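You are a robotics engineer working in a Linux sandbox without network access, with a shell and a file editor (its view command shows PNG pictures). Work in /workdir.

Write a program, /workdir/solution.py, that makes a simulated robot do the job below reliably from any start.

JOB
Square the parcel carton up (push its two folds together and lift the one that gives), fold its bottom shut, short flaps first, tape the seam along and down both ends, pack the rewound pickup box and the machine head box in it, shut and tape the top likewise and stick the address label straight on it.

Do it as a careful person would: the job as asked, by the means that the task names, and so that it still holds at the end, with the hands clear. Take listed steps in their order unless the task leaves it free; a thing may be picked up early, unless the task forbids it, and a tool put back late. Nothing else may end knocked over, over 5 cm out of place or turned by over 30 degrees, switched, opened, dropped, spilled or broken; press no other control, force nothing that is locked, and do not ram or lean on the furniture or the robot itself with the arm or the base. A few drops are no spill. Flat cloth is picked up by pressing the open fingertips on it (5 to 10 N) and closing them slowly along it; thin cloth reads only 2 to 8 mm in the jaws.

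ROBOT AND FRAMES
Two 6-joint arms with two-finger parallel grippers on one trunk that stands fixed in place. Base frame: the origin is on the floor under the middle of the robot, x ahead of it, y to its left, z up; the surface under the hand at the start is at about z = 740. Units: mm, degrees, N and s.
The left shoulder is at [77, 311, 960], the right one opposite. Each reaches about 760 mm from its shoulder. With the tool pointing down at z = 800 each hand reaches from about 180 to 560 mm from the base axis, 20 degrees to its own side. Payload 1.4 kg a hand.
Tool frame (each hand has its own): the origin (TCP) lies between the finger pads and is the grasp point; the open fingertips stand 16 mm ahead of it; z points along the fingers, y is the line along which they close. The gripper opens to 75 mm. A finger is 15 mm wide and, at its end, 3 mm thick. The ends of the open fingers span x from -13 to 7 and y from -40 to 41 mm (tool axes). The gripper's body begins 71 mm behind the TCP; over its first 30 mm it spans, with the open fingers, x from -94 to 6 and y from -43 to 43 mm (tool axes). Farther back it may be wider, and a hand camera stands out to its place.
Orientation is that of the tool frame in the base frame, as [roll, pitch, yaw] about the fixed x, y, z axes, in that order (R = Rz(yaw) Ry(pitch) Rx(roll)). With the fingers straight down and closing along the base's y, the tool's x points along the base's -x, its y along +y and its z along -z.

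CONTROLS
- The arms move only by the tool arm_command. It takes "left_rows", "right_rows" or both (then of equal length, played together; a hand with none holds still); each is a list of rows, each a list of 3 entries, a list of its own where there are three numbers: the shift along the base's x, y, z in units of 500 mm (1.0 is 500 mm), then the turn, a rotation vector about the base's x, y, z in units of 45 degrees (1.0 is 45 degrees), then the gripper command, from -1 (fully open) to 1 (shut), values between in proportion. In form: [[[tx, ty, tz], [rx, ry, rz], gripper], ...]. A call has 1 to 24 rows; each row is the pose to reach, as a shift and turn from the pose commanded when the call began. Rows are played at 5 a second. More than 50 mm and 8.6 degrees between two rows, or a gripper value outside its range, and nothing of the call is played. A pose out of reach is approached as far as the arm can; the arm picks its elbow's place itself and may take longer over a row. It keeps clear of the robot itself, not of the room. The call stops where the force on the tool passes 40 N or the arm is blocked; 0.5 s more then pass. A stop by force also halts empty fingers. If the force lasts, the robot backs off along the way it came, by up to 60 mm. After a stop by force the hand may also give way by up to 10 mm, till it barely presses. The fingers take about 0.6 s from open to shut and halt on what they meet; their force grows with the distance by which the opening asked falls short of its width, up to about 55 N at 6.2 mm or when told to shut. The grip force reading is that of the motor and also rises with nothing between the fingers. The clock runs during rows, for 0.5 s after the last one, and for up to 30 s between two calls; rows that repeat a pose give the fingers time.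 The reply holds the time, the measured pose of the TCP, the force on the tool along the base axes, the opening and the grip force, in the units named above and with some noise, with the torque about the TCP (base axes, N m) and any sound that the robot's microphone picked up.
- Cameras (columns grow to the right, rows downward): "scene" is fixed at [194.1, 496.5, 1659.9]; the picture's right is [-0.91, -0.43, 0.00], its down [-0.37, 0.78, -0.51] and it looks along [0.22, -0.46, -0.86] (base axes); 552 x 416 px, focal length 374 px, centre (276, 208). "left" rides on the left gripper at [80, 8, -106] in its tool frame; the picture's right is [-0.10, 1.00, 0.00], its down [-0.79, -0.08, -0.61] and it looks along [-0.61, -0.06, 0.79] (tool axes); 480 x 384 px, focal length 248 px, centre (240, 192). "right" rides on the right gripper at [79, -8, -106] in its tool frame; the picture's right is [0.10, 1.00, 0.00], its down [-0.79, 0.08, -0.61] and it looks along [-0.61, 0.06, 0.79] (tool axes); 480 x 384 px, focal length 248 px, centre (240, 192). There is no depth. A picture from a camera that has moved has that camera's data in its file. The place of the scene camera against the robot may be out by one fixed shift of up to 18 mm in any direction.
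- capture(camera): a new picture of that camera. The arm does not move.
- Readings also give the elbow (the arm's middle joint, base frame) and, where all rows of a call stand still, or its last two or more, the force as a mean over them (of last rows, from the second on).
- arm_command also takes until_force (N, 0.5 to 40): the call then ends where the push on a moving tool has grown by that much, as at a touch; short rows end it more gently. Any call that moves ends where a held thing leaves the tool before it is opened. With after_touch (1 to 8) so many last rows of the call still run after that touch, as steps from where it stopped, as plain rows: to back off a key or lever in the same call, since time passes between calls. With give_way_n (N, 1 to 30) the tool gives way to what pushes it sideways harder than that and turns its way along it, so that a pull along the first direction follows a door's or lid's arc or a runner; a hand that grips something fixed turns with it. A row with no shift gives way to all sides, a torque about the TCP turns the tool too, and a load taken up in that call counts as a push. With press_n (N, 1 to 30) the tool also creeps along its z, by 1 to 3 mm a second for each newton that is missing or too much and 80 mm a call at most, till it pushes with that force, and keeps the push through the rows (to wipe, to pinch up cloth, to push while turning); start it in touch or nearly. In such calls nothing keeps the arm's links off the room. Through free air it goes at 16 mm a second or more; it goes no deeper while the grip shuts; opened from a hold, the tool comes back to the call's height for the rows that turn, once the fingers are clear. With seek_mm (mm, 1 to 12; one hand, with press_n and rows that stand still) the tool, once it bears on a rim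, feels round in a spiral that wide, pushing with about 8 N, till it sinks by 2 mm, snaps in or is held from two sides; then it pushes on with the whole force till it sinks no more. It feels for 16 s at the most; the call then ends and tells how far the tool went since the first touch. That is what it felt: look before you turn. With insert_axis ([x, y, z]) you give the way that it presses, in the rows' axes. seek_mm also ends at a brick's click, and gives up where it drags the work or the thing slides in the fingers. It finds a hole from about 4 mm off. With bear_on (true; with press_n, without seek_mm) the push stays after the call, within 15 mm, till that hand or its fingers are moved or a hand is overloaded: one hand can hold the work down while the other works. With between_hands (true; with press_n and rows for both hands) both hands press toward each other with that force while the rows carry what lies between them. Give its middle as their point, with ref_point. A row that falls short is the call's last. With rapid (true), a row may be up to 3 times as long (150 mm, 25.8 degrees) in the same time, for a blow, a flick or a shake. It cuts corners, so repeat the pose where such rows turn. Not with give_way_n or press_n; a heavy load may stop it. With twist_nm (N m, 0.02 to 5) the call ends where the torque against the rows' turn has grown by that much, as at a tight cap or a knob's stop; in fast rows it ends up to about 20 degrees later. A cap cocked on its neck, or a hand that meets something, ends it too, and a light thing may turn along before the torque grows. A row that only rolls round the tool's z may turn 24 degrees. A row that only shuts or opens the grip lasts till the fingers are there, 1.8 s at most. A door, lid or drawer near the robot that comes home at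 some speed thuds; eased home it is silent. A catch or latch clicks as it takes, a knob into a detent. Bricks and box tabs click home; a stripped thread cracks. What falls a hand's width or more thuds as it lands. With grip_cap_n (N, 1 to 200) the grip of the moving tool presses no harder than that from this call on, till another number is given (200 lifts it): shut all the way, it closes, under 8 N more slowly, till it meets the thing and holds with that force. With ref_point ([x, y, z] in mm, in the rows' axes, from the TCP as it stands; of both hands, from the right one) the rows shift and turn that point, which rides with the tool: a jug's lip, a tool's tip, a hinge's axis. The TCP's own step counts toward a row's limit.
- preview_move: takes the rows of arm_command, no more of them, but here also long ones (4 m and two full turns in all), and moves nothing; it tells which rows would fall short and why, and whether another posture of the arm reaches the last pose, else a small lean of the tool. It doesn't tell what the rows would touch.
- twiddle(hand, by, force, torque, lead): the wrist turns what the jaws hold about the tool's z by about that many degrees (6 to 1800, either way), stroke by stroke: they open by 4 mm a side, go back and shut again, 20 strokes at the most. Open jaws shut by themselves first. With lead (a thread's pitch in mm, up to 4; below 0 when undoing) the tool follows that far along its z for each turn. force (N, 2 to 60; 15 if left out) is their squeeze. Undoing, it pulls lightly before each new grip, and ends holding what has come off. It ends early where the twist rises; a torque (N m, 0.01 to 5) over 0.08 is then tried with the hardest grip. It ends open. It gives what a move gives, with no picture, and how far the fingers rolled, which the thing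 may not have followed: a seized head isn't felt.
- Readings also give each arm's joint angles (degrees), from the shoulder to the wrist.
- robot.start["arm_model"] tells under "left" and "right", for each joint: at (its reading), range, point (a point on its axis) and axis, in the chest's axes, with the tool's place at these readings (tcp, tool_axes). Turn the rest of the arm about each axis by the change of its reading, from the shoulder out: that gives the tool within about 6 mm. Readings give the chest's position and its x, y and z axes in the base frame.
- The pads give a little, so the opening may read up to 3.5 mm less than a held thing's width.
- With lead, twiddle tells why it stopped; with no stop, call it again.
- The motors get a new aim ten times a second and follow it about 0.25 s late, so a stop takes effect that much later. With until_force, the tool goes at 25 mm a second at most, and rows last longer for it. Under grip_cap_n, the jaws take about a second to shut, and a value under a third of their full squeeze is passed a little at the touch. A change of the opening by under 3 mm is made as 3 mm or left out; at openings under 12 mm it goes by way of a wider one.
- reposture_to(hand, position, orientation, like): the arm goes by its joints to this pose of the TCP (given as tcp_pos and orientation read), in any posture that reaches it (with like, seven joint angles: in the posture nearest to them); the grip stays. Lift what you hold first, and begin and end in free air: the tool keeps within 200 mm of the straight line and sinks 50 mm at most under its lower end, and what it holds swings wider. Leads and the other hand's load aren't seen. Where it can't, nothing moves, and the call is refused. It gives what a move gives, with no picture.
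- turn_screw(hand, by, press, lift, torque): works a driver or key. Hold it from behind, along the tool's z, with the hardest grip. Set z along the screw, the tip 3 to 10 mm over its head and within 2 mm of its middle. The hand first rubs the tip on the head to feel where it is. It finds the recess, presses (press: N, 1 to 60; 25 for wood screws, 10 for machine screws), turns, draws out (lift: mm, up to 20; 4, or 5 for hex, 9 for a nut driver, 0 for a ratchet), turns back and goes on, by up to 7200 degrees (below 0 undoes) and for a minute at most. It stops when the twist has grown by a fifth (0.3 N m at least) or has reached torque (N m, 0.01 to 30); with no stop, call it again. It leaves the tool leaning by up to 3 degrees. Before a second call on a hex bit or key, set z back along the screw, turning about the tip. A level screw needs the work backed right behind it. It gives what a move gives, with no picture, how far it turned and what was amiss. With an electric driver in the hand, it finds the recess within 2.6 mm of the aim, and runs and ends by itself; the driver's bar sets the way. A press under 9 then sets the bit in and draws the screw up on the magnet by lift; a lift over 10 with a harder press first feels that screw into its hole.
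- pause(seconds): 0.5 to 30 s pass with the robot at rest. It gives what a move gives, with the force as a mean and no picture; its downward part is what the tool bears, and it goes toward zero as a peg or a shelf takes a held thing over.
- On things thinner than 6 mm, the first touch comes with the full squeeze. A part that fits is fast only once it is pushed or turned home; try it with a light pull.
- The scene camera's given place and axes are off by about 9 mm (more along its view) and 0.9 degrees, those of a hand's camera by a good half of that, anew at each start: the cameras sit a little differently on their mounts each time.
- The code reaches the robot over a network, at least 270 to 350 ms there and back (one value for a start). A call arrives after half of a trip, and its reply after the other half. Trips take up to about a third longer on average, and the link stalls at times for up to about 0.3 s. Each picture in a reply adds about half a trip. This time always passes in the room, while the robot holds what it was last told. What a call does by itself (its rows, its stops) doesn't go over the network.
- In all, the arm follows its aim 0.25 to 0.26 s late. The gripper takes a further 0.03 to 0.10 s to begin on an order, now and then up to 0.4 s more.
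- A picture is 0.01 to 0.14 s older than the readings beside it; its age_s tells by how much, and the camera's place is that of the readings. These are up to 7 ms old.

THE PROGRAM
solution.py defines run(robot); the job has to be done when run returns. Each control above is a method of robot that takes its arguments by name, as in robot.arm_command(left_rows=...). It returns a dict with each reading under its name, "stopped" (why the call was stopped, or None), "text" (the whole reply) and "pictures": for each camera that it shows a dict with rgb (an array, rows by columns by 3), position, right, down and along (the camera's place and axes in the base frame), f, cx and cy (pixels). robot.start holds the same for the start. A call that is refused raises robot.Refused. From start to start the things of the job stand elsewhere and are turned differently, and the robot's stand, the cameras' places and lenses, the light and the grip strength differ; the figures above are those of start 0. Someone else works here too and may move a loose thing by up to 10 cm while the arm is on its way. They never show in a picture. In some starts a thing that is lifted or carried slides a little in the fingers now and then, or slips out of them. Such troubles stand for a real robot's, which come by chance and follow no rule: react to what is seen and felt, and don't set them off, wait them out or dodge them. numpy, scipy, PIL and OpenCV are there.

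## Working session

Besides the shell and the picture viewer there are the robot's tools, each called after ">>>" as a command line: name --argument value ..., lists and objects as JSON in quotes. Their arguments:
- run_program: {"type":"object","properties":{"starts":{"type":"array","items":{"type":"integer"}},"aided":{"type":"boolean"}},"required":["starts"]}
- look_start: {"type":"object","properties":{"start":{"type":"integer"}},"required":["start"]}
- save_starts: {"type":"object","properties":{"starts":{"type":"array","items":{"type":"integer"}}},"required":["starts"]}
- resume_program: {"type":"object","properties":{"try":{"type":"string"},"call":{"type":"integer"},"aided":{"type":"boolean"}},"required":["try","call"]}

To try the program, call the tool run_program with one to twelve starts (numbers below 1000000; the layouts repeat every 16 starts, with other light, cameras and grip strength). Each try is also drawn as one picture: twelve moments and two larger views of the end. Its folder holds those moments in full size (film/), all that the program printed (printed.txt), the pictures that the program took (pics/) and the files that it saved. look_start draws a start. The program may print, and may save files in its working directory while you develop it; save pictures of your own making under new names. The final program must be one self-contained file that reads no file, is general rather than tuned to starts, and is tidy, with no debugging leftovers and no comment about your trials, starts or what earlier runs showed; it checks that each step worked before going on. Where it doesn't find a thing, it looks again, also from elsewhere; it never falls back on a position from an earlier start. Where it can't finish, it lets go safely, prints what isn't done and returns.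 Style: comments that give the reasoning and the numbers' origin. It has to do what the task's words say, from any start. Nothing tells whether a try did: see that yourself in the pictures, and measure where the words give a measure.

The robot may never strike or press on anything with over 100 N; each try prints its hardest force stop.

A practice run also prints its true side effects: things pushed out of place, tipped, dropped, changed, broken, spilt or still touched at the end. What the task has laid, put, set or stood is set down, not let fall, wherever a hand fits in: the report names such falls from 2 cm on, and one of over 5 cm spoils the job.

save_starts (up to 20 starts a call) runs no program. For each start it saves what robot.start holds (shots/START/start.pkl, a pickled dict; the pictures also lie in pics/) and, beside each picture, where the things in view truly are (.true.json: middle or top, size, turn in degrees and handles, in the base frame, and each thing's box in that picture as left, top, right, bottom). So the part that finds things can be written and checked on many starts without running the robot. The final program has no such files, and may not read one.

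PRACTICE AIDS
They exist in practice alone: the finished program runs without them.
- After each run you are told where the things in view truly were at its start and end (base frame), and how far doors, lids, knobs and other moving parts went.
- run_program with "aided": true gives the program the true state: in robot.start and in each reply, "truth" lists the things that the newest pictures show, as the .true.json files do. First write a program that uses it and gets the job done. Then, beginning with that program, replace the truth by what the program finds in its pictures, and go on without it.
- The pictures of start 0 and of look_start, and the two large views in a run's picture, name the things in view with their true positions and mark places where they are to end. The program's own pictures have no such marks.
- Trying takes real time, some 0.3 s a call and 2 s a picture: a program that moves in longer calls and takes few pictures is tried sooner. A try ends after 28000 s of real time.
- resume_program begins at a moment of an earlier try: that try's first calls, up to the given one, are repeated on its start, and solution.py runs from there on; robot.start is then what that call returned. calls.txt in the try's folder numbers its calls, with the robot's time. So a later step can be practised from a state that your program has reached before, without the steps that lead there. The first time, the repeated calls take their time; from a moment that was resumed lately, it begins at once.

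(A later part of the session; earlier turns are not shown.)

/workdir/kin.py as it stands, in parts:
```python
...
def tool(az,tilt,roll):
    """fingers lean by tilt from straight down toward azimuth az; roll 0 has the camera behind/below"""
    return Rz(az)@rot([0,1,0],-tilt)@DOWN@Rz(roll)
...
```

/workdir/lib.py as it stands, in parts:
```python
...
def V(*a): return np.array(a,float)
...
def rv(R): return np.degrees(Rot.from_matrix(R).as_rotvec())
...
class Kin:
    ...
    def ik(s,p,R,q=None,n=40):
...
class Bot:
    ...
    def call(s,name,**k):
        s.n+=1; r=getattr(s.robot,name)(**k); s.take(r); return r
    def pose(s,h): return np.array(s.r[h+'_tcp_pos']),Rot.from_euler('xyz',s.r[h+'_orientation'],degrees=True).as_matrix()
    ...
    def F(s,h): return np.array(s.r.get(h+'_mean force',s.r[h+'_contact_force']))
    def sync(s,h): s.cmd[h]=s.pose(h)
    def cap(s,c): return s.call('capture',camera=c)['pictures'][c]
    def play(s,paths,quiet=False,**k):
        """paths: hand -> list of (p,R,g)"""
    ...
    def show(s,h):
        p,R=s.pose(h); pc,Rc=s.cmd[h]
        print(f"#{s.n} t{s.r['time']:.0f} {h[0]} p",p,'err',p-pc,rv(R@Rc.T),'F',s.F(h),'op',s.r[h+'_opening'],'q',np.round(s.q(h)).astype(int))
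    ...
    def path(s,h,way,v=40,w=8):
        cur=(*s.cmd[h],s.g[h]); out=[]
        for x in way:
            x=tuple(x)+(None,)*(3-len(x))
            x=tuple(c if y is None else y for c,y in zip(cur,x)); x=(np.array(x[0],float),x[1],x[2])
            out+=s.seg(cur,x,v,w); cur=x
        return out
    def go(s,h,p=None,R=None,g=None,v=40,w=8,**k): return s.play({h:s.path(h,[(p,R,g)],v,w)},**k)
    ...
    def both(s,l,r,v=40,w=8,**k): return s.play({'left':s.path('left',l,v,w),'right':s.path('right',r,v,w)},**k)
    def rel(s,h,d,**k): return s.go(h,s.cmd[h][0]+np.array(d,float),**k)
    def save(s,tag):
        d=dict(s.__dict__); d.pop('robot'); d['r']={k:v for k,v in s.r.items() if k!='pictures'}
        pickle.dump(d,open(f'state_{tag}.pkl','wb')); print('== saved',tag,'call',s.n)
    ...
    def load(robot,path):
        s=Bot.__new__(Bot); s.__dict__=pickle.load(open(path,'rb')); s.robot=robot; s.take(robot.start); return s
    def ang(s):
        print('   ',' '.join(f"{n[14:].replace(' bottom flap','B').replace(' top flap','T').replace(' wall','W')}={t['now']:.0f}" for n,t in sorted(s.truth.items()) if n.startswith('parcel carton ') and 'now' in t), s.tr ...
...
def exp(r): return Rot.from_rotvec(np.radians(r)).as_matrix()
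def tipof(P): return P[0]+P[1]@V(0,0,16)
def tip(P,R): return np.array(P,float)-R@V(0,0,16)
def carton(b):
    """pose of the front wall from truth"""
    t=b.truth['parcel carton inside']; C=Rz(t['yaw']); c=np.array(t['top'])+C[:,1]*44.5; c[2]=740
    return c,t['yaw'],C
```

>>> run_program --starts '[3]' --aided true

```text
start 3: the program ran to its end; ended at 54 s after 36 calls; force stops 0; side effects: none; picture: runs/008_start3/film.png
truly, at the start (base frame, mm): parcel carton middle [375.0, -42.0, 742.0], turned -99.0 degrees; rewound pickup box middle [441.0, 300.0, 772.0], turned 10.0 degrees; parcel carton inside top [331.0, -35.0, 818.0], turned -99.0 degrees; machine head box middle [458.0, 211.0, 769.0], turned 10.0 degrees; address label middle [602.0, 283.0, 827.0], turned -80.0 degrees; parcel carton front bottom flap middle [288.0, -28.0, 742.0], turned to 0.0 degrees (shut 90.0, open 0.0); parcel carton left bottom flap middle [297.0, 6.0, 748.0], turned to 0.0 degrees (shut 90.0, open 0.0); parcel carton left wall middle [381.0, -7.0, 748.0], turned to 2.0 degrees (shut 90.0, open 0.0); parcel carton back bottom flap middle [264.0, -176.0, 751.0], turned to 0.0 degrees (shut 90.0, open 0.0); parcel carton back wall middle [352.0, -190.0, 751.0], turned to 178.0 degrees (shut 90.0, open 0.0); parcel carton front top flap middle [463.0, -56.0, 742.0], turned to 0.0 degrees (shut 90.0, open 0.0); parcel carton left top flap middle [465.0, -20.0, 748.0], turned to 0.0 degrees (shut 90.0, open 0.0); parcel carton back top flap middle [439.0, -204.0, 751.0], turned to 0.0 degrees (shut 90.0, open 0.0); olive work board middle [536.0, 271.0, 746.0], turned -80.0 degrees; label feeder middle [628.0, 288.0, 789.0], turned -80.0 degrees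; red tape gun middle [434.0, -450.0, 769.0], turned -22.0 degrees
truly, at the end (base frame, mm): parcel carton middle [379.0, -40.0, 742.0], turned -99.0 degrees; rewound pickup box middle [441.0, 300.0, 772.0], turned 10.0 degrees; parcel carton inside top [335.0, -34.0, 818.0], turned -99.0 degrees; machine head box middle [458.0, 211.0, 769.0], turned 10.0 degrees; address label middle [602.0, 283.0, 827.0], turned -80.0 degrees; parcel carton left wall middle [385.0, -6.0, 748.0], turned to 2.0 degrees (shut 90.0, open 0.0); parcel carton right wall middle [351.0, -223.0, 744.0], turned to 2.0 degrees (shut 90.0, open 0.0); parcel carton right bottom flap middle [267.0, -210.0, 744.0], turned to -0.0 degrees (shut 90.0, open 0.0); parcel carton left top flap middle [469.0, -19.0, 748.0], turned to 0.0 degrees (shut 90.0, open 0.0); parcel carton left bottom flap middle [301.0, 7.0, 748.0], turned to 0.0 degrees (shut 90.0, open 0.0); parcel carton back wall middle [357.0, -189.0, 751.0], turned to 178.0 degrees (shut 90.0, open 0.0); red tape gun middle [434.0, -450.0, 769.0], turned -22.0 degrees; parcel carton back bottom flap middle [269.0, -175.0, 751.0], turned to 0.1 degrees (shut 90.0, open 0.0); parcel carton back top flap middle [445.0, -202.0, 751.0], turned to 0.1 degrees (shut 90.0, open 0.0); parcel carton front top flap middle [467.0, -54.0, 742.0], turned to 0.0 degrees (shut 90.0, open 0.0); parcel carton front bottom flap middle [292.0, -27.0, 742.0], turned to 0.1 degrees (shut 90.0, open 0.0)
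truly, parts that move: parcel carton front bottom flap turns from 90 (shut) to 0 (open) degrees: 0 at the start, 0 to 0.1 on the way, 0.1 at the end; parcel carton left bottom flap turns from 90 (shut) to 0 (open) degrees: 0 at the start, 0 to 0 on the way, 0 at the end; parcel carton left wall turns from 90 (shut) to 0 (open) degrees: 2 at the start, 2 to 2 on the way, 2 at the end; parcel carton back bottom flap turns from 90 (shut) to 0 (open) degrees: 0 at the start, 0 to 0.1 on the way, 0.1 at the end; parcel carton back wall turns from 90 (shut) to 0 (open) degrees: 178 at the start, 178 to 178 on the way, 178 at the end; parcel carton front top flap turns from 90 (shut) to 0 (open) degrees: 0 at the start, 0 to 0 on the way, 0 at the end; parcel carton left top flap turns from 90 (shut) to 0 (open) degrees: 0 at the start, 0 to 0 on the way, 0 at the end; parcel carton back top flap turns from 90 (shut) to 0 (open) degrees: 0 at the start, 0 to 0.1 on the way, 0.1 at the end
[-4.3 10.2 12.3] [ -2.3 -11.2  -0.6] [391.8  62.6 747.1] [ 338.8 -293.7  741.1] 2.0 [357.0, -190.0, 751.0]
5 [-0.7 11.4 13.8] [ -2.9 -11.   -1.3] [391.9  62.3 746.9] [ 343.2 -293.1  744.1] 2.0 [360.0, -190.0, 753.0]
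6 [-4.1 15.5 15.8] [  0.7 -16.5  -1.7] [392.   62.2 746.5] [ 347.1 -292.6  748.2] 2.0 [363.0, -190.0, 756.0]
#17 t23 l p [391.8  68.4 761.3] err [ 8.4 49.4  8.9] [ 9.7 -0.7  5.8] F [-4.1 15.5 15.8] op 0.0 q [ 33  36 111  20  72 -73]
#17 t23 r p [ 345.5 -301.   761.7] err [  5.  -47.4 -24.8] [-13.3  -2.    1.1] F [  0.7 -16.5  -1.7] op 0.0 q [-17  36 120  28  58 -10]
#18 t28 l p [393.7 105.6 857.5] err [-3.3 -0.2 -3.8] [ 0.1  0.1 -0.1] F [-0.5 -0.4 -1.4] op 0.0 q [ 27  21 108  39  68 -81]
#18 t28 r p [ 326.9 -337.8  851.9] err [ 0.3  2.8 -3.1] [-0.2  0.  -0. ] F [ 1.1 -0.8 -1.2] op 0.0 q [-25  24 113  54  57 -19]
  STOP stopped in row 6 (left hand): the force on the tool changed by as much as w
  STOP stopped in row 6 (right hand): the force on the tool changed by as much as 
#24 t38 l p [397.8  75.7 762.4] err [-0.7  0.9  0. ] [-0.3  0.  -0.2] F [1.1 1.  1.4] op 0.0 q [ 30  36 111  20  68 -77]
#24 t38 r p [ 336.3 -305.4  755.4] err [-1.4 -1.1 -1.3] [-0.4  0.5  0.2] F [ 0.7 -0.5 -0.7] op 0.0 q [-10  32 123  26  76  -1]
0 [-2.7  3.3  1.7] [ 0.3 -4.1  2.7] [397.7  65.1 746.4] [ 337.5 -300.   739.6] 2.0 [355.0, -190.0, 751.0]
1 [-2.2  3.4  2.3] [-4.2 -2.   1.4] [397.2  64.9 746.1] [ 337.8 -296.8  739.4] 2.0 [355.0, -189.0, 751.0]
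2 [0.  5.  4.7] [-3.1 -5.5  0.6] [397.4  65.1 745.8] [ 338.  -295.8  739.7] 2.0 [356.0, -188.0, 751.0]
3 [4.1 6.2 5.3] [ 2.3 -8.2 -3.1] [397.4  63.9 746.2] [ 338.1 -295.1  740.5] 2.0 [355.0, -188.0, 752.0]
4 [-0.3  8.5  7.7] [-0.5 -9.  -1.6] [397.4  63.9 745.7] [ 338.5 -294.8  743.8] 2.0 [356.0, -188.0, 754.0]
5 [-0.4  9.9  9.7] [ -2.2 -10.1  -0.3] [397.4  63.5 745.7] [ 338.8 -294.2  745.1] 2.0 [356.0, -188.0, 755.0]
6 [ 0.1 10.  10.3] [ -1.5 -13.2  -1.4] [397.3  62.7 745.8] [ 341.1 -294.3  748.7] 2.0 [357.0, -188.0, 757.0]
#35 t49 l p [397.1  68.9 760.5] err [ 7.4 49.4  0.8] [ 9.8 -0.   5.8] F [ 0.1 10.  10.3] op 0.0 q [ 32  37 110  20  71 -74]
#35 t49 r p [ 340.4 -297.7  764.3] err [ -6.1 -48.7 -15.4] [-12.4   0.7   0.5] F [ -1.5 -13.2  -1.4] op 0.0 q [ -7  30 123  27  78   2]
#36 t54 l p [403.  105.8 856.1] err [-0.8 -0.5 -5.3] [ 0.2 -0.  -0. ] F [-0.3  0.  -0.8] op 0.0 q [ 26  23 106  40  68 -82]
#36 t54 r p [ 329.5 -333.   853.2] err [-2.6  2.8 -2.2] [0.2 0.1 0.1] F [-1.  -0.2 -1.5] op 0.0 q [-15  18 116  49  75  -6]
```

```bash
cd /workdir; cat > solution.py <<'E'
import sys; sys.path.insert(0,'/workdir')
from lib import *
from kin import *
def run(robot):
    b=Bot(robot); Z=V(0,0,1)
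    for (tl,rl),(tr,rr) in [((45,90),(55,90))]:
        c,yaw,C=carton(b); u=C[:,0]
        RL=tool(yaw,tl,rl); RR=tool(yaw+180,tr,rr)
        RL=max([tool(yaw,tl,r) for r in(-90,90)],key=lambda R:ik('left',c-120*u+20*Z,R)[1])
        b.both([(tip(c-125*u+120*Z,RL),RL,1),(tip(c-125*u+20*Z,RL),)],[(tip(c+275*u+120*Z,RR),RR,1),(tip(c+275*u+15*Z,RR),)],quiet=True)
        for h in('left','right'):
            r=b.rel(h,[0,0,-40],v=5,until_force=4,quiet=True); b.rel(h,[0,0,1],quiet=True)
        want={'left':[b.pose('left')[0]+u*18,RL],'right':[b.pose('right')[0]-u*18,RR]}
        b.both([(b.cmd['left'][0]+u*20,)],[(b.cmd['right'][0]-u*20,)],v=5); b.cap('scene')
        for k in range(14):
            way={}
            for h,s in(('left',1),('right',-1)):
                p,R=b.pose(h); pc,Rc=b.cmd[h]
                up=(want[h][0][2]+(k*1 if h=='right' else 0.5)-p[2])*.7
                way[h]=b.path(h,[(pc+s*u*7+Z*up,exp(.7*rv(want[h][1]@R.T))@Rc)],v=4)
            keep={h:way[h][-1][:2] for h in way}
            r=b.play(way,quiet=True)
            if not r['stopped']: b.cmd.update(keep)
            print(k,b.F('left'),b.F('right'),tipof(b.pose('left')),tipof(b.pose('right')),b.truth['parcel carton left wall']['now'],b.truth['parcel carton back wall']['centre'][2])
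            if r['stopped'] or b.truth['parcel carton left wall']['now']>8: break
        b.cap('left'); b.cap('right'); b.cap('scene'); b.show('left'); b.show('right'); b.save('open')
E
```

```text
(no output)
```

>>> run_program --starts '[3]' --aided true

```text
start 3: the program ran to its end; ended at 30 s after 24 calls; force stops 0; side effects: parcel left is still touched; picture: runs/009_start3/film.png
truly, at the start (base frame, mm): parcel carton middle [375.0, -42.0, 742.0], turned -99.0 degrees; rewound pickup box middle [441.0, 300.0, 772.0], turned 10.0 degrees; parcel carton inside top [331.0, -35.0, 818.0], turned -99.0 degrees; machine head box middle [458.0, 211.0, 769.0], turned 10.0 degrees; address label middle [602.0, 283.0, 827.0], turned -80.0 degrees; parcel carton front bottom flap middle [288.0, -28.0, 742.0], turned to 0.0 degrees (shut 90.0, open 0.0); parcel carton left bottom flap middle [297.0, 6.0, 748.0], turned to 0.0 degrees (shut 90.0, open 0.0); parcel carton left wall middle [381.0, -7.0, 748.0], turned to 2.0 degrees (shut 90.0, open 0.0); parcel carton back bottom flap middle [264.0, -176.0, 751.0], turned to 0.0 degrees (shut 90.0, open 0.0); parcel carton back wall middle [352.0, -190.0, 751.0], turned to 178.0 degrees (shut 90.0, open 0.0); parcel carton front top flap middle [463.0, -56.0, 742.0], turned to 0.0 degrees (shut 90.0, open 0.0); parcel carton left top flap middle [465.0, -20.0, 748.0], turned to 0.0 degrees (shut 90.0, open 0.0); parcel carton back top flap middle [439.0, -204.0, 751.0], turned to 0.0 degrees (shut 90.0, open 0.0); olive work board middle [536.0, 271.0, 746.0], turned -80.0 degrees; label feeder middle [628.0, 288.0, 789.0], turned -80.0 degrees; red tape gun middle [434.0, -450.0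, 769.0], turned -22.0 degrees
truly, at the end (base frame, mm): parcel carton middle [365.0, -134.0, 742.0], turned -103.0 degrees; rewound pickup box middle [441.0, 300.0, 772.0], turned 10.0 degrees; parcel carton inside top [322.0, -123.0, 818.0], turned -103.0 degrees; machine head box middle [458.0, 211.0, 769.0], turned 10.0 degrees; address label middle [602.0, 283.0, 827.0], turned -80.0 degrees; parcel carton back wall middle [331.0, -280.0, 751.0], turned to 178.0 degrees (shut 90.0, open 0.0); parcel carton left wall middle [373.0, -99.0, 748.0], turned to 2.0 degrees (shut 90.0, open 0.0); parcel carton left top flap middle [456.0, -119.0, 748.0], turned to 0.0 degrees (shut 90.0, open 0.0); parcel carton back bottom flap middle [245.0, -259.0, 751.0], turned to 0.0 degrees (shut 90.0, open 0.0); parcel carton left bottom flap middle [291.0, -80.0, 748.0], turned to 0.0 degrees (shut 90.0, open 0.0); parcel carton back top flap middle [418.0, -300.0, 751.0], turned to 0.0 degrees (shut 90.0, open 0.0); parcel carton front bottom flap middle [279.0, -113.0, 742.0], turned to 0.0 degrees (shut 90.0, open 0.0); parcel carton front top flap middle [452.0, -154.0, 742.0], turned to 0.1 degrees (shut 90.0, open 0.0); red tape gun middle [417.0, -463.0, 769.0], turned -34.0 degrees; olive work board middle [536.0, 271.0, 746.0], turned -80.0 degrees; carton leaflet middle [738.0, -174.0, 873.0], turned -94.0 degrees
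truly, parts that move: parcel carton front bottom flap turns from 90 (shut) to 0 (open) degrees: 0 at the start, 0 to 0 on the way, 0 at the end; parcel carton left bottom flap turns from 90 (shut) to 0 (open) degrees: 0 at the start, 0 to 0 on the way, 0 at the end; parcel carton left wall turns from 90 (shut) to 0 (open) degrees: 2 at the start, 2 to 2 on the way, 2 at the end; parcel carton back bottom flap turns from 90 (shut) to 0 (open) degrees: 0 at the start, 0 to 0 on the way, 0 at the end; parcel carton back wall turns from 90 (shut) to 0 (open) degrees: 178 at the start, 178 to 178 on the way, 178 at the end; parcel carton front top flap turns from 90 (shut) to 0 (open) degrees: 0 at the start, 0 to 0.1 on the way, 0.1 at the end; parcel carton left top flap turns from 90 (shut) to 0 (open) degrees: 0 at the start, 0 to 0 on the way, 0 at the end; parcel carton back top flap turns from 90 (shut) to 0 (open) degrees: 0 at the start, 0 to 0 on the way, 0 at the end
  STOP stopped in row 4 (left hand): the force on the tool changed by as much as w
  STOP stopped in row 2 (right hand): the force on the tool changed by as much as 
#6 t10 l p [395.2  73.3 763.5] err [0.1 0.6 0.1] [-0.2  0.4  0.2] F [ 0.5  0.9 -0.2] op 0.0 q [16 50 98 24 46 11]
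#6 t10 r p [ 327.4 -305.5  781. ] err [-1.  -2.2 -0.6] [-0.1 -0.1  0.1] F [ 0.7 -1.6  2.9] op 0.0 q [-27  46 111  48  39 -28]
0 [-0.7  2.   0.7] [ 1.4 -2.5  1.3] [392.6  57.1 752.8] [ 331.4 -285.9  772.3] 2.0 751.0
1 [1.3 1.3 0.8] [ 0.9 -1.9  3. ] [392.   49.8 753.2] [ 332.3 -279.4  771.8] 2.0 751.0
2 [-1.3 -0.1  2.5] [-1.2 -0.6  3.4] [391.4  42.4 753.5] [ 334.6 -273.1  772.5] 2.0 751.0
3 [-4.5  2.6  2.4] [ 0.8 -0.9 -0.6] [391.1  34.8 754.4] [ 334.  -264.3  771. ] 2.0 751.0
4 [-0.9  2.2  2.4] [ 0.6 -2.  -1.1] [390.5  28.7 754.7] [ 334.6 -257.   774.1] 2.0 751.0
5 [0.3 2.6 3.6] [ 0.  -0.4 -0.5] [389.6  21.8 754.7] [ 336.9 -250.7  775.4] 2.0 751.0
6 [-0.9  3.1  4.3] [ 2.3 -2.4 -2.5] [389.2  14.4 754.8] [ 338.4 -244.1  777.9] 2.0 751.0
7 [-1.   2.6  5.4] [ 2.1 -2.6 -1. ] [388.5   7.4 754.8] [ 339.9 -238.1  779.5] 2.0 751.0
8 [-3.7  4.3  7.3] [ 0.7 -0.1 -0.3] [388.8  -0.1 754.3] [ 338.8 -230.9  779.6] 2.0 751.0
9 [-1.1  4.1  6.4] [ 1.5 -1.5 -1.6] [389.1  -5.6 754.7] [ 341.4 -223.6  780.9] 2.0 751.0
10 [-2.1  3.2  6.3] [ 0.8 -1.1 -1.1] [389.1 -14.7 754.7] [ 342.  -217.1  779.7] 2.0 751.0
11 [-0.9  4.7  6.9] [ 2.3 -0.6  0.2] [388.9 -21.8 754.7] [ 343.  -211.5  781.7] 2.0 751.0
12 [-0.8  4.9  8.7] [ 0.3 -0.7 -1.4] [388.8 -28.1 754.7] [ 345.1 -203.1  783.1] 2.0 751.0
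13 [-3.6  7.3 10.5] [ 0.9 -1.6 -1.3] [388.6 -36.8 754.3] [ 345.  -196.4  785.2] 2.0 751.0
#24 t28 l p [390.4 -25.5 765.5] err [10.7 -1.5 27.7] [-3.6 -0.2  0.6] F [-3.6  7.3 10.5] op 0.0 q [29 54 91 17 48 27]
#24 t28 r p [ 342.9 -209.4  794.4] err [-0.9 -2.8 -5.8] [-0.5 -0.7  0.5] F [ 0.9 -1.6 -1.3] op 0.0 q [-10  35 125  20  35  -1]
== saved open call 24
```

```bash
cd /workdir; cat > solution.py <<'E'
import sys; sys.path.insert(0,'/workdir')
from lib import *
from kin import *
def run(robot):
    b=Bot(robot); Z=V(0,0,1); zt={}
    for hl,hr in [(0,5),(0,7),(-1,8.5),(-1,3)]:
        c,yaw,C=carton(b); u=C[:,0]
        RL=tool(yaw+9,35,90); RR=tool(yaw+180,35,90)
        RL=max([tool(yaw+9,35,r) for r in(-90,90)],key=lambda R:ik('left',c-120*u+20*Z,R)[1])
        b.both([(tip(c-122*u+50*Z,RL),RL,1),(tip(c-122*u+20*Z,RL),)],[(tip(c+275*u+50*Z,RR),RR,1),(tip(c+275*u+15*Z,RR),)],quiet=True)
        if not zt:
          for h in('left','right'):
            r=b.rel(h,[0,0,-40],v=5,until_force=4,quiet=True); zt[h]=tipof(b.pose(h))[2]; b.rel(h,[0,0,1],quiet=True)
        Rw={'left':RL,'right':RR}; zw={'left':zt['left']+hl,'right':zt['right']+hr}
        def step(dl,dr,gain=.8):
            way={}
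            for h,d in(('left',dl),('right',-dr)):
                p,R=b.pose(h); pc,Rc=b.cmd[h]
                up=(zw[h]-tipof((p,R))[2])*gain
                way[h]=b.path(h,[(pc+d*u+Z*up,exp(.6*rv(Rw[h]@R.T))@Rc)],v=4)
            keep={h:way[h][-1][:2] for h in way}
            r=b.play(way,quiet=True)
            if not r['stopped']: b.cmd.update(keep)
            return r
        step(0,0); step(6,6); step(6,4); step(3,3)
        if hr==5: b.cap('scene')
        for k in range(8):
            if k>2: zw['right']+=1
            r=step(7,7)
            if k in(0,3,7) or r['stopped']: print(k,b.F('left'),b.F('right'),tipof(b.pose('left'))[2].round(1)-zt['left'],tipof(b.pose('right'))[2].round(1)-zt['right'],b.truth['parcel carton left wall']['now'],b.truth['parcel carton back wall']['centre'][2])
            if r['stopped'] or b.truth['parcel carton left wall']['now']>8: break
        b.cap('right')
        if b.truth['parcel carton left wall']['now']>8: b.cap('scene'); b.ang(); b.save('open'); break
        pl,pr=b.pose('left')[0],b.pose('right')[0]
        b.both([(pl-u*15+Z*3,RL),(pl-u*15+Z*30,RL)],[(pr+u*15,RR),(pr+u*15+Z*30,RR)],v=15,quiet=True); b.sync('left'); b.sync('right'); b.cap('scene')
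E
```

```text
(no output)
```

>>> run_program --starts '[3]' --aided true

```text
start 3: the program ran to its end; ended at 91 s after 69 calls; force stops 0; side effects: none; picture: runs/010_start3/film.png
truly, at the start (base frame, mm): parcel carton middle [375.0, -42.0, 742.0], turned -99.0 degrees; rewound pickup box middle [441.0, 300.0, 772.0], turned 10.0 degrees; parcel carton inside top [331.0, -35.0, 818.0], turned -99.0 degrees; machine head box middle [458.0, 211.0, 769.0], turned 10.0 degrees; address label middle [602.0, 283.0, 827.0], turned -80.0 degrees; parcel carton front bottom flap middle [288.0, -28.0, 742.0], turned to 0.0 degrees (shut 90.0, open 0.0); parcel carton left bottom flap middle [297.0, 6.0, 748.0], turned to 0.0 degrees (shut 90.0, open 0.0); parcel carton left wall middle [381.0, -7.0, 748.0], turned to 2.0 degrees (shut 90.0, open 0.0); parcel carton back bottom flap middle [264.0, -176.0, 751.0], turned to 0.0 degrees (shut 90.0, open 0.0); parcel carton back wall middle [352.0, -190.0, 751.0], turned to 178.0 degrees (shut 90.0, open 0.0); parcel carton front top flap middle [463.0, -56.0, 742.0], turned to 0.0 degrees (shut 90.0, open 0.0); parcel carton left top flap middle [465.0, -20.0, 748.0], turned to 0.0 degrees (shut 90.0, open 0.0); parcel carton back top flap middle [439.0, -204.0, 751.0], turned to 0.0 degrees (shut 90.0, open 0.0); olive work board middle [536.0, 271.0, 746.0], turned -80.0 degrees; label feeder middle [628.0, 288.0, 789.0], turned -80.0 degrees; red tape gun middle [434.0, -450.0, 769.0], turned -22.0 degrees
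truly, at the end (base frame, mm): parcel carton middle [400.0, -75.0, 742.0], turned -93.0 degrees; rewound pickup box middle [441.0, 300.0, 772.0], turned 10.0 degrees; parcel carton inside top [356.0, -72.0, 818.0], turned -93.0 degrees; machine head box middle [458.0, 211.0, 769.0], turned 10.0 degrees; address label middle [602.0, 283.0, 827.0], turned -80.0 degrees; parcel carton left wall middle [402.0, -40.0, 748.0], turned to 2.0 degrees (shut 90.0, open 0.0); parcel carton right wall middle [391.0, -260.0, 744.0], turned to 2.0 degrees (shut 90.0, open 0.0); parcel carton left top flap middle [487.0, -44.0, 748.0], turned to 0.0 degrees (shut 90.0, open 0.0); red tape gun middle [434.0, -450.0, 769.0], turned -22.0 degrees; parcel carton left bottom flap middle [317.0, -35.0, 748.0], turned to 0.0 degrees (shut 90.0, open 0.0); parcel carton back wall middle [393.0, -224.0, 751.0], turned to 178.0 degrees (shut 90.0, open 0.0); parcel carton right bottom flap middle [306.0, -255.0, 744.0], turned to 0.1 degrees (shut 90.0, open 0.0); parcel carton front top flap middle [489.0, -79.0, 742.0], turned to 0.0 degrees (shut 90.0, open 0.0); parcel carton back top flap middle [481.0, -229.0, 751.0], turned to 0.3 degrees (shut 90.0, open 0.0); parcel carton front bottom flap middle [312.0, -70.0, 742.0], turned to 0.1 degrees (shut 90.0, open 0.0); parcel carton back bottom flap middle [304.0, -220.0, 751.0], turned to 0.2 degrees (shut 90.0, open 0.0)
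truly, parts that move: parcel carton front bottom flap turns from 90 (shut) to 0 (open) degrees: 0 at the start, 0 to 0.1 on the way, 0.1 at the end; parcel carton left bottom flap turns from 90 (shut) to 0 (open) degrees: 0 at the start, 0 to 0 on the way, 0 at the end; parcel carton left wall turns from 90 (shut) to 0 (open) degrees: 2 at the start, 2 to 2.3 on the way, 2 at the end; parcel carton back bottom flap turns from 90 (shut) to 0 (open) degrees: 0 at the start, 0 to 0.2 on the way, 0.2 at the end; parcel carton back wall turns from 90 (shut) to 0 (open) degrees: 178 at the start, 177.7 to 178 on the way, 178 at the end; parcel carton front top flap turns from 90 (shut) to 0 (open) degrees: 0 at the start, 0 to 0 on the way, 0 at the end; parcel carton left top flap turns from 90 (shut) to 0 (open) degrees: 0 at the start, 0 to 0 on the way, 0 at the end; parcel carton back top flap turns from 90 (shut) to 0 (open) degrees: 0 at the start, 0 to 0.3 on the way, 0.3 at the end
  STOP stopped in row 5 (left hand): the force on the tool changed by as much as w
  STOP stopped in row 5 (right hand): the force on the tool changed by as much as 
0 [-0.7  4.3  3. ] [ 1.  -1.9  0.7] 0.422110229617374 4.621710502816654 2.0 751.0
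3 [ 0.5 10.3  8. ] [-1.4 -6.7  0.2] 0.022110229617396726 3.1217105028166543 2.0 751.0
7 [ 0.2 19.  14.1] [ -3.1 -14.    0.4] -0.2778897703826715 4.521710502816632 2.0 751.0
0 [-1.2  6.   6.4] [ 0.5 -1.   0.5] 0.22211022961732851 5.621710502816654 2.0 751.0
3 [-2.7 10.7  9.3] [ 0.  -7.6 -0.2] 0.022110229617396726 4.321710502816586 2.0 751.0
7 [-1.4 17.5 11.4] [ -1.4 -14.7  -0.6] 0.022110229617396726 5.521710502816632 2.0 751.0
0 [-1.7  4.1  4.3] [-0.6 -0.7  0.9] 0.32211022961735125 7.021710502816632 2.0 751.0
3 [ 0.  11.5  9.8] [ 2.9 -7.2 -1.5] -0.07788977038262601 6.121710502816654 2.0 751.0
7 [-2.  18.6 15. ] [ -0.3 -13.    0.8] 0.12211022961741946 6.821710502816586 2.2 751.0
0 [-1.   5.4  3.5] [-1.3 -2.7  8. ] 1.1221102296174195 6.021710502816632 2.0 749.0
3 [-1.5 11.2 10.7] [ -2.1 -11.1  13.6] 0.422110229617374 5.421710502816609 2.0 749.0
7 [-3.  22.1 18.5] [ -3.3 -19.8  17.4] -0.17788977038264875 5.421710502816609 2.0 749.0
```

```bash
cd /workdir; sed -i "s/\[(0,5),(0,7),(-1,8.5),(-1,3)\]/[(0,8.5)]/; s/range(8):/range(18):/; s/if k in(0,3,7) or r\['stopped'\]: print/if k>4 or r['stopped']: print/; s/if hr==5: b.cap/b.cap/; s/\.round(1)-zt\['left'\]/.__sub__(zt['left']).round(1)/; s/\.round(1)-zt\['right'\]/.__sub__(zt['right']).round(1)/; s/if k>2: zw\['right'\]+=1/if k>2: zw['right']+=.6/" solution.py; sed -i "s/^        b.cap('right')/        b.cap('right'); b.show('left'); b.show('right')/" solution.py
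```

```text
(no output)
```

>>> run_program --starts '[3]' --aided true

```text
start 3: the program ran to its end; ended at 34 s after 26 calls; force stops 1, the hardest at 40 N; side effects: none; picture: runs/011_start3/film.png
truly, at the start (base frame, mm): parcel carton middle [375.0, -42.0, 742.0], turned -99.0 degrees; rewound pickup box middle [441.0, 300.0, 772.0], turned 10.0 degrees; parcel carton inside top [331.0, -35.0, 818.0], turned -99.0 degrees; machine head box middle [458.0, 211.0, 769.0], turned 10.0 degrees; address label middle [602.0, 283.0, 827.0], turned -80.0 degrees; parcel carton front bottom flap middle [288.0, -28.0, 742.0], turned to 0.0 degrees (shut 90.0, open 0.0); parcel carton left bottom flap middle [297.0, 6.0, 748.0], turned to 0.0 degrees (shut 90.0, open 0.0); parcel carton left wall middle [381.0, -7.0, 748.0], turned to 2.0 degrees (shut 90.0, open 0.0); parcel carton back bottom flap middle [264.0, -176.0, 751.0], turned to 0.0 degrees (shut 90.0, open 0.0); parcel carton back wall middle [352.0, -190.0, 751.0], turned to 178.0 degrees (shut 90.0, open 0.0); parcel carton front top flap middle [463.0, -56.0, 742.0], turned to 0.0 degrees (shut 90.0, open 0.0); parcel carton left top flap middle [465.0, -20.0, 748.0], turned to 0.0 degrees (shut 90.0, open 0.0); parcel carton back top flap middle [439.0, -204.0, 751.0], turned to 0.0 degrees (shut 90.0, open 0.0); olive work board middle [536.0, 271.0, 746.0], turned -80.0 degrees; label feeder middle [628.0, 288.0, 789.0], turned -80.0 degrees; red tape gun middle [434.0, -450.0, 769.0], turned -22.0 degrees
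truly, at the end (base frame, mm): parcel carton middle [387.0, -43.0, 742.0], turned -93.0 degrees; rewound pickup box middle [441.0, 300.0, 772.0], turned 10.0 degrees; parcel carton inside top [343.0, -41.0, 818.0], turned -93.0 degrees; machine head box middle [458.0, 211.0, 769.0], turned 10.0 degrees; address label middle [602.0, 283.0, 827.0], turned -80.0 degrees; parcel carton left wall middle [389.0, -8.0, 748.0], turned to 2.0 degrees (shut 90.0, open 0.0); parcel carton right wall middle [376.0, -228.0, 744.0], turned to 2.0 degrees (shut 90.0, open 0.0); parcel carton left bottom flap middle [304.0, -3.0, 748.0], turned to 0.0 degrees (shut 90.0, open 0.0); parcel carton right bottom flap middle [291.0, -223.0, 744.0], turned to -0.0 degrees (shut 90.0, open 0.0); parcel carton left top flap middle [474.0, -14.0, 748.0], turned to 0.0 degrees (shut 90.0, open 0.0); parcel carton back wall middle [378.0, -193.0, 751.0], turned to 178.0 degrees (shut 90.0, open 0.0); parcel carton back bottom flap middle [289.0, -188.0, 751.0], turned to 0.0 degrees (shut 90.0, open 0.0); parcel carton front bottom flap middle [298.0, -38.0, 742.0], turned to 0.0 degrees (shut 90.0, open 0.0); parcel carton front top flap middle [476.0, -49.0, 742.0], turned to 0.0 degrees (shut 90.0, open 0.0); parcel carton back top flap middle [467.0, -198.0, 751.0], turned to 0.0 degrees (shut 90.0, open 0.0); red tape gun middle [434.0, -450.0, 769.0], turned -22.0 degrees
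truly, parts that move: parcel carton front bottom flap turns from 90 (shut) to 0 (open) degrees: 0 at the start, 0 to 0 on the way, 0 at the end; parcel carton left bottom flap turns from 90 (shut) to 0 (open) degrees: 0 at the start, 0 to 0 on the way, 0 at the end; parcel carton left wall turns from 90 (shut) to 0 (open) degrees: 2 at the start, 2 to 2.5 on the way, 2 at the end; parcel carton back bottom flap turns from 90 (shut) to 0 (open) degrees: 0 at the start, 0 to 0 on the way, 0 at the end; parcel carton back wall turns from 90 (shut) to 0 (open) degrees: 178 at the start, 177.5 to 178 on the way, 178 at the end; parcel carton front top flap turns from 90 (shut) to 0 (open) degrees: 0 at the start, 0 to 0 on the way, 0 at the end; parcel carton left top flap turns from 90 (shut) to 0 (open) degrees: 0 at the start, 0 to 0 on the way, 0 at the end; parcel carton back top flap turns from 90 (shut) to 0 (open) degrees: 0 at the start, 0 to 0 on the way, 0 at the end
  STOP stopped in row 5 (left hand): the force on the tool changed by as much as w
  STOP stopped in row 5 (right hand): the force on the tool changed by as much as 
5 [-0.1 16.3 12.6] [ -0.5 -11.9   1.5] -0.3 6.6 2.0 751.0
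6 [ 1.6 17.7 12.3] [ -3.2 -12.7   3. ] -0.1 6.6 2.0 751.0
7 [-1.1 19.1 14.5] [ -3.6 -14.2   1.1] -0.4 7.1 2.1 751.0
8 [-0.3 22.5 17.8] [ -2.8 -15.8   0.2] -0.4 7.3 2.1 751.0
9 [-1.6 24.5 19.7] [ -3.6 -18.    2.5] -0.6 6.9 2.0 751.0
10 [-2.3 27.1 21.8] [ -2.9 -20.    0.8] -0.9 7.2 2.0 751.0
11 [-2.5 29.8 22.6] [ -2.1 -21.7   0.7] -0.7 8.5 2.5 752.0
  STOP stopped in row 2 (left hand): the force on the tool passed its limit at 40 
12 [0.9 0.  1. ] [ 1.6 -0.8 -0.1] 0.7 3.2 2.0 751.0
#24 t31 l p [389.2  73.2 761.1] err [0. 0. 0.] [0. 0. 0.] F [0.9 0.  1. ] op 0.0 q [ 21  44 104  21  62  25]
#24 t31 r p [ 375.1 -316.3  758.8] err [0. 0. 0.] [0. 0. 0.] F [ 1.6 -0.8 -0.1] op 0.0 q [-16  37 115  27  61 -10]
```

```bash
cd /workdir; cat > solution.py <<'E'
import sys; sys.path.insert(0,'/workdir')
from lib import *
from kin import *
def run(robot):
    b=Bot(robot); Z=V(0,0,1); zt={}
    for hl,hr in [(0,8.5)]:
        c,yaw,C=carton(b); u=C[:,0]
        RL=tool(yaw+9,35,90); RR=tool(yaw+180,35,90)
        RL=max([tool(yaw+9,35,r) for r in(-90,90)],key=lambda R:ik('left',c-120*u+20*Z,R)[1])
        b.both([(tip(c-122*u+50*Z,RL),RL,1),(tip(c-122*u+20*Z,RL),)],[(tip(c+275*u+50*Z,RR),RR,1),(tip(c+275*u+15*Z,RR),)],quiet=True)
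        for h in('left','right'):
            r=b.rel(h,[0,0,-40],v=5,until_force=4,quiet=True); zt[h]=tipof(b.pose(h))[2]; b.rel(h,[0,0,1],quiet=True)
        Rw={'left':RL,'right':RR}; zw={'left':zt['left']+hl,'right':zt['right']+hr}
        def step(dl,dr,gain=.8,lift=None):
            way={}
            for h,d in(('left',dl),('right',-dr)):
                p,R=b.pose(h); pc,Rc=b.cmd[h]
                up=(zw[h]-tipof((p,R))[2])*gain
                if h=='left': up=np.clip((b.F(h)[2]-3)*.4,-2,4)
                if h=='right' and lift is not None: up=lift
                way[h]=b.path(h,[(pc+d*u+Z*up,exp(.6*rv(Rw[h]@R.T))@Rc)],v=4)
            keep={h:way[h][-1][:2] for h in way}
            r=b.play(way,quiet=True)
            if not r['stopped']: b.cmd.update(keep)
            return r
        def rep(k):
            print(k,b.F('left'),b.F('right'),np.round([tipof(b.pose(h))[2]-zt[h] for h in zt],1),b.truth['parcel carton left wall']['now'],b.truth['parcel carton back wall']['centre'][2],b.truth['parcel carton inside']['top'])
        step(0,0); step(6,6); step(6,4); step(3,3); b.cap('scene')
        for k in range(8): step(7,7)
        rep(0); b.save('pushed')
        for k in range(12):
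            r=step(0,1,lift=4); rep(k)
            if r['stopped'] or b.truth['parcel carton left wall']['now']>15: break
        b.cap('scene'); b.show('left'); b.show('right'); b.save('open')
E
```

```text
(no output)
```

>>> run_program --starts '[3]' --aided true

```text
start 3: the program ran to its end; ended at 40 s after 31 calls; force stops 0; side effects: parcel is still touched; parcel right is still touched; parcel back is still touched; picture: runs/012_start3/film.png
truly, at the start (base frame, mm): parcel carton middle [375.0, -42.0, 742.0], turned -99.0 degrees; rewound pickup box middle [441.0, 300.0, 772.0], turned 10.0 degrees; parcel carton inside top [331.0, -35.0, 818.0], turned -99.0 degrees; machine head box middle [458.0, 211.0, 769.0], turned 10.0 degrees; address label middle [602.0, 283.0, 827.0], turned -80.0 degrees; parcel carton front bottom flap middle [288.0, -28.0, 742.0], turned to 0.0 degrees (shut 90.0, open 0.0); parcel carton left bottom flap middle [297.0, 6.0, 748.0], turned to 0.0 degrees (shut 90.0, open 0.0); parcel carton left wall middle [381.0, -7.0, 748.0], turned to 2.0 degrees (shut 90.0, open 0.0); parcel carton back bottom flap middle [264.0, -176.0, 751.0], turned to 0.0 degrees (shut 90.0, open 0.0); parcel carton back wall middle [352.0, -190.0, 751.0], turned to 178.0 degrees (shut 90.0, open 0.0); parcel carton front top flap middle [463.0, -56.0, 742.0], turned to 0.0 degrees (shut 90.0, open 0.0); parcel carton left top flap middle [465.0, -20.0, 748.0], turned to 0.0 degrees (shut 90.0, open 0.0); parcel carton back top flap middle [439.0, -204.0, 751.0], turned to 0.0 degrees (shut 90.0, open 0.0); olive work board middle [536.0, 271.0, 746.0], turned -80.0 degrees; label feeder middle [628.0, 288.0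, 789.0], turned -80.0 degrees; red tape gun middle [434.0, -450.0, 769.0], turned -22.0 degrees
truly, at the end (base frame, mm): parcel carton middle [381.0, -42.0, 742.0], turned -96.0 degrees; rewound pickup box middle [441.0, 300.0, 772.0], turned 10.0 degrees; parcel carton inside top [337.0, -37.0, 819.0], turned -96.0 degrees; machine head box middle [458.0, 211.0, 769.0], turned 10.0 degrees; address label middle [602.0, 283.0, 827.0], turned -80.0 degrees; parcel carton left wall middle [385.0, -4.0, 767.0], turned to 16.1 degrees (shut 90.0, open 0.0); parcel carton right wall middle [362.0, -224.0, 762.0], turned to 16.1 degrees (shut 90.0, open 0.0); parcel carton left top flap middle [470.0, -13.0, 767.0], turned to 0.0 degrees (shut 90.0, open 0.0); parcel carton left bottom flap middle [301.0, 5.0, 767.0], turned to -0.3 degrees (shut 90.0, open 0.0); parcel carton back wall middle [366.0, -185.0, 787.0], turned to 163.9 degrees (shut 90.0, open 0.0); parcel carton right bottom flap middle [278.0, -215.0, 763.0], turned to 0.5 degrees (shut 90.0, open 0.0); parcel carton front top flap middle [470.0, -51.0, 742.0], turned to 0.0 degrees (shut 90.0, open 0.0); parcel carton back top flap middle [455.0, -195.0, 787.0], turned to 0.0 degrees (shut 90.0, open 0.0); parcel carton front bottom flap middle [293.0, -33.0, 743.0], turned to 0.8 degrees (shut 90.0, open 0.0); parcel carton back bottom flap middle [278.0, -176.0, 787.0], turned to -0.0 degrees (shut 90.0, open 0.0); red tape gun middle [434.0, -450.0, 769.0], turned -22.0 degrees
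truly, parts that move: parcel carton front bottom flap turns from 90 (shut) to 0 (open) degrees: 0 at the start, 0 to 0.8 on the way, 0.8 at the end; parcel carton left bottom flap turns from 90 (shut) to 0 (open) degrees: 0 at the start, -0.3 to 0 on the way, -0.3 at the end; parcel carton left wall turns from 90 (shut) to 0 (open) degrees: 2 at the start, 2 to 16.1 on the way, 16.1 at the end; parcel carton back bottom flap turns from 90 (shut) to 0 (open) degrees: 0 at the start, 0 to 0 on the way, -0 at the end; parcel carton back wall turns from 90 (shut) to 0 (open) degrees: 178 at the start, 163.9 to 178 on the way, 163.9 at the end; parcel carton front top flap turns from 90 (shut) to 0 (open) degrees: 0 at the start, 0 to 0 on the way, 0 at the end; parcel carton left top flap turns from 90 (shut) to 0 (open) degrees: 0 at the start, 0 to 0 on the way, 0 at the end; parcel carton back top flap turns from 90 (shut) to 0 (open) degrees: 0 at the start, 0 to 0 on the way, 0 at the end
  STOP stopped in row 5 (left hand): the force on the tool changed by as much as w
  STOP stopped in row 5 (right hand): the force on the tool changed by as much as 
0 [-0.2 18.5 10.6] [ -4.7 -16.1   6.5] [0. 6.] 2.0 751.0 [332.0, -35.0, 819.0]
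== saved pushed call 18
0 [ 1.4 18.  10. ] [ -3.7 -14.6   3.4] [0.3 6.1] 2.0 751.0 [332.0, -35.0, 819.0]
1 [-4.3 17.6  8.2] [ -3.6 -15.4   2.6] [0.2 6.3] 2.0 751.0 [332.0, -35.0, 819.0]
2 [-0.3 16.3  8.2] [ -1.  -15.5  -1.2] [0.5 7.4] 2.0 751.0 [332.0, -35.0, 819.0]
3 [ 1.4 15.8  6.9] [ -2.  -15.8  -0.4] [0.7 8.2] 2.1 752.0 [333.0, -36.0, 819.0]
4 [-1.2 16.9  6.1] [  0.5 -18.4  -1.7] [ 0.8 10. ] 2.7 754.0 [333.0, -36.0, 819.0]
5 [ 0.6 15.5  4.6] [ -4.1 -14.3  -0.7] [ 1.1 13.2] 4.0 757.0 [334.0, -36.0, 819.0]
6 [ 0.3 16.6  6.9] [  0.6 -16.9  -0.8] [ 1.  18.5] 6.3 763.0 [335.0, -37.0, 819.0]
7 [-0.4 15.5  4.1] [ -1.5 -17.2   0.9] [ 1.2 21.9] 7.9 766.0 [337.0, -37.0, 819.0]
8 [-0.1 15.7  5.5] [ -0.5 -16.    0.4] [ 1.2 26.5] 9.7 771.0 [337.0, -37.0, 819.0]
9 [ 0.1 15.7  4. ] [ -1.6 -17.3   1.7] [ 1.3 30.8] 11.3 775.0 [337.0, -38.0, 819.0]
10 [-0.7 16.7  3.9] [ -2.  -16.4   1.5] [ 1.2 34.8] 12.9 779.0 [337.0, -37.0, 819.0]
11 [-1.6 15.8  3.7] [ -2.  -16.8   2.2] [ 1.3 42.8] 16.1 787.0 [337.0, -38.0, 819.0]
#31 t40 l p [392.8  68.3 761.2] err [  8.   50.9 -23.5] [11.2 -0.2  4.2] F [-1.6 15.8  3.7] op 0.0 q [ 20  45 104  18  57  24]
#31 t40 r p [ 355.3 -298.1  797.5] err [ 12.1 -54.9 -26.9] [-14.6  -4.4   1.1] F [ -2.  -16.8   2.2] op 0.0 q [-17  34 114  39  55 -10]
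== saved open call 31
```

```bash
cd /workdir
cat > solution.py <<'E'
import sys; sys.path.insert(0,'/workdir')
from lib import *
from kin import *
def run(robot):
    b=Bot.load(robot,'/workdir/runs/012_start3/state_open.pkl'); Z=V(0,0,1)
    c,yaw,C=carton(b); u=C[:,0]
    act={h:b.pose(h) for h in('left','right')}; off={h:(b.cmd[h][0]-act[h][0],rv(b.cmd[h][1]@act[h][1].T)) for h in act}
    def arc(t,r=150): return u*r*np.cos(np.radians(t))+Z*r*np.sin(np.radians(t))
    def at(t):
        k=np.interp(t,[16,45,70],[1,.2,0.1]); r=np.interp(t,[50,80],[150,140])
        return {h:(act[h][0]+off[h][0]*k+((arc(t,r)-arc(16)) if h=='right' else 0),exp(off[h][1]*k)@act[h][1],1) for h in act}
    def goto(a,z):
        T=np.linspace(a,z,2+int(abs(z-a)/3))[1:]
        b.play({h:[at(t)[h] for t in T] for h in act}); b.ang()
    goto(16,40); goto(40,70); goto(70,92); b.cap('scene'); b.save('sq')
    p=b.cmd['right'][0]
    b.rel('right',u*70,v=8); b.ang()
    b.go('right',p,v=10); goto(92,110); b.cap('scene')
    p=b.cmd['right'][0]
    b.rel('right',u*100,v=8); b.ang()
    b.go('right',p,v=10); goto(110,130); b.cap('scene')
    b.rel('right',u*120+Z*20,v=8); b.cap('scene'); b.ang()
    b.call('pause',seconds=10); b.ang(); b.save('end')
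E
```

```text
(no output)
```

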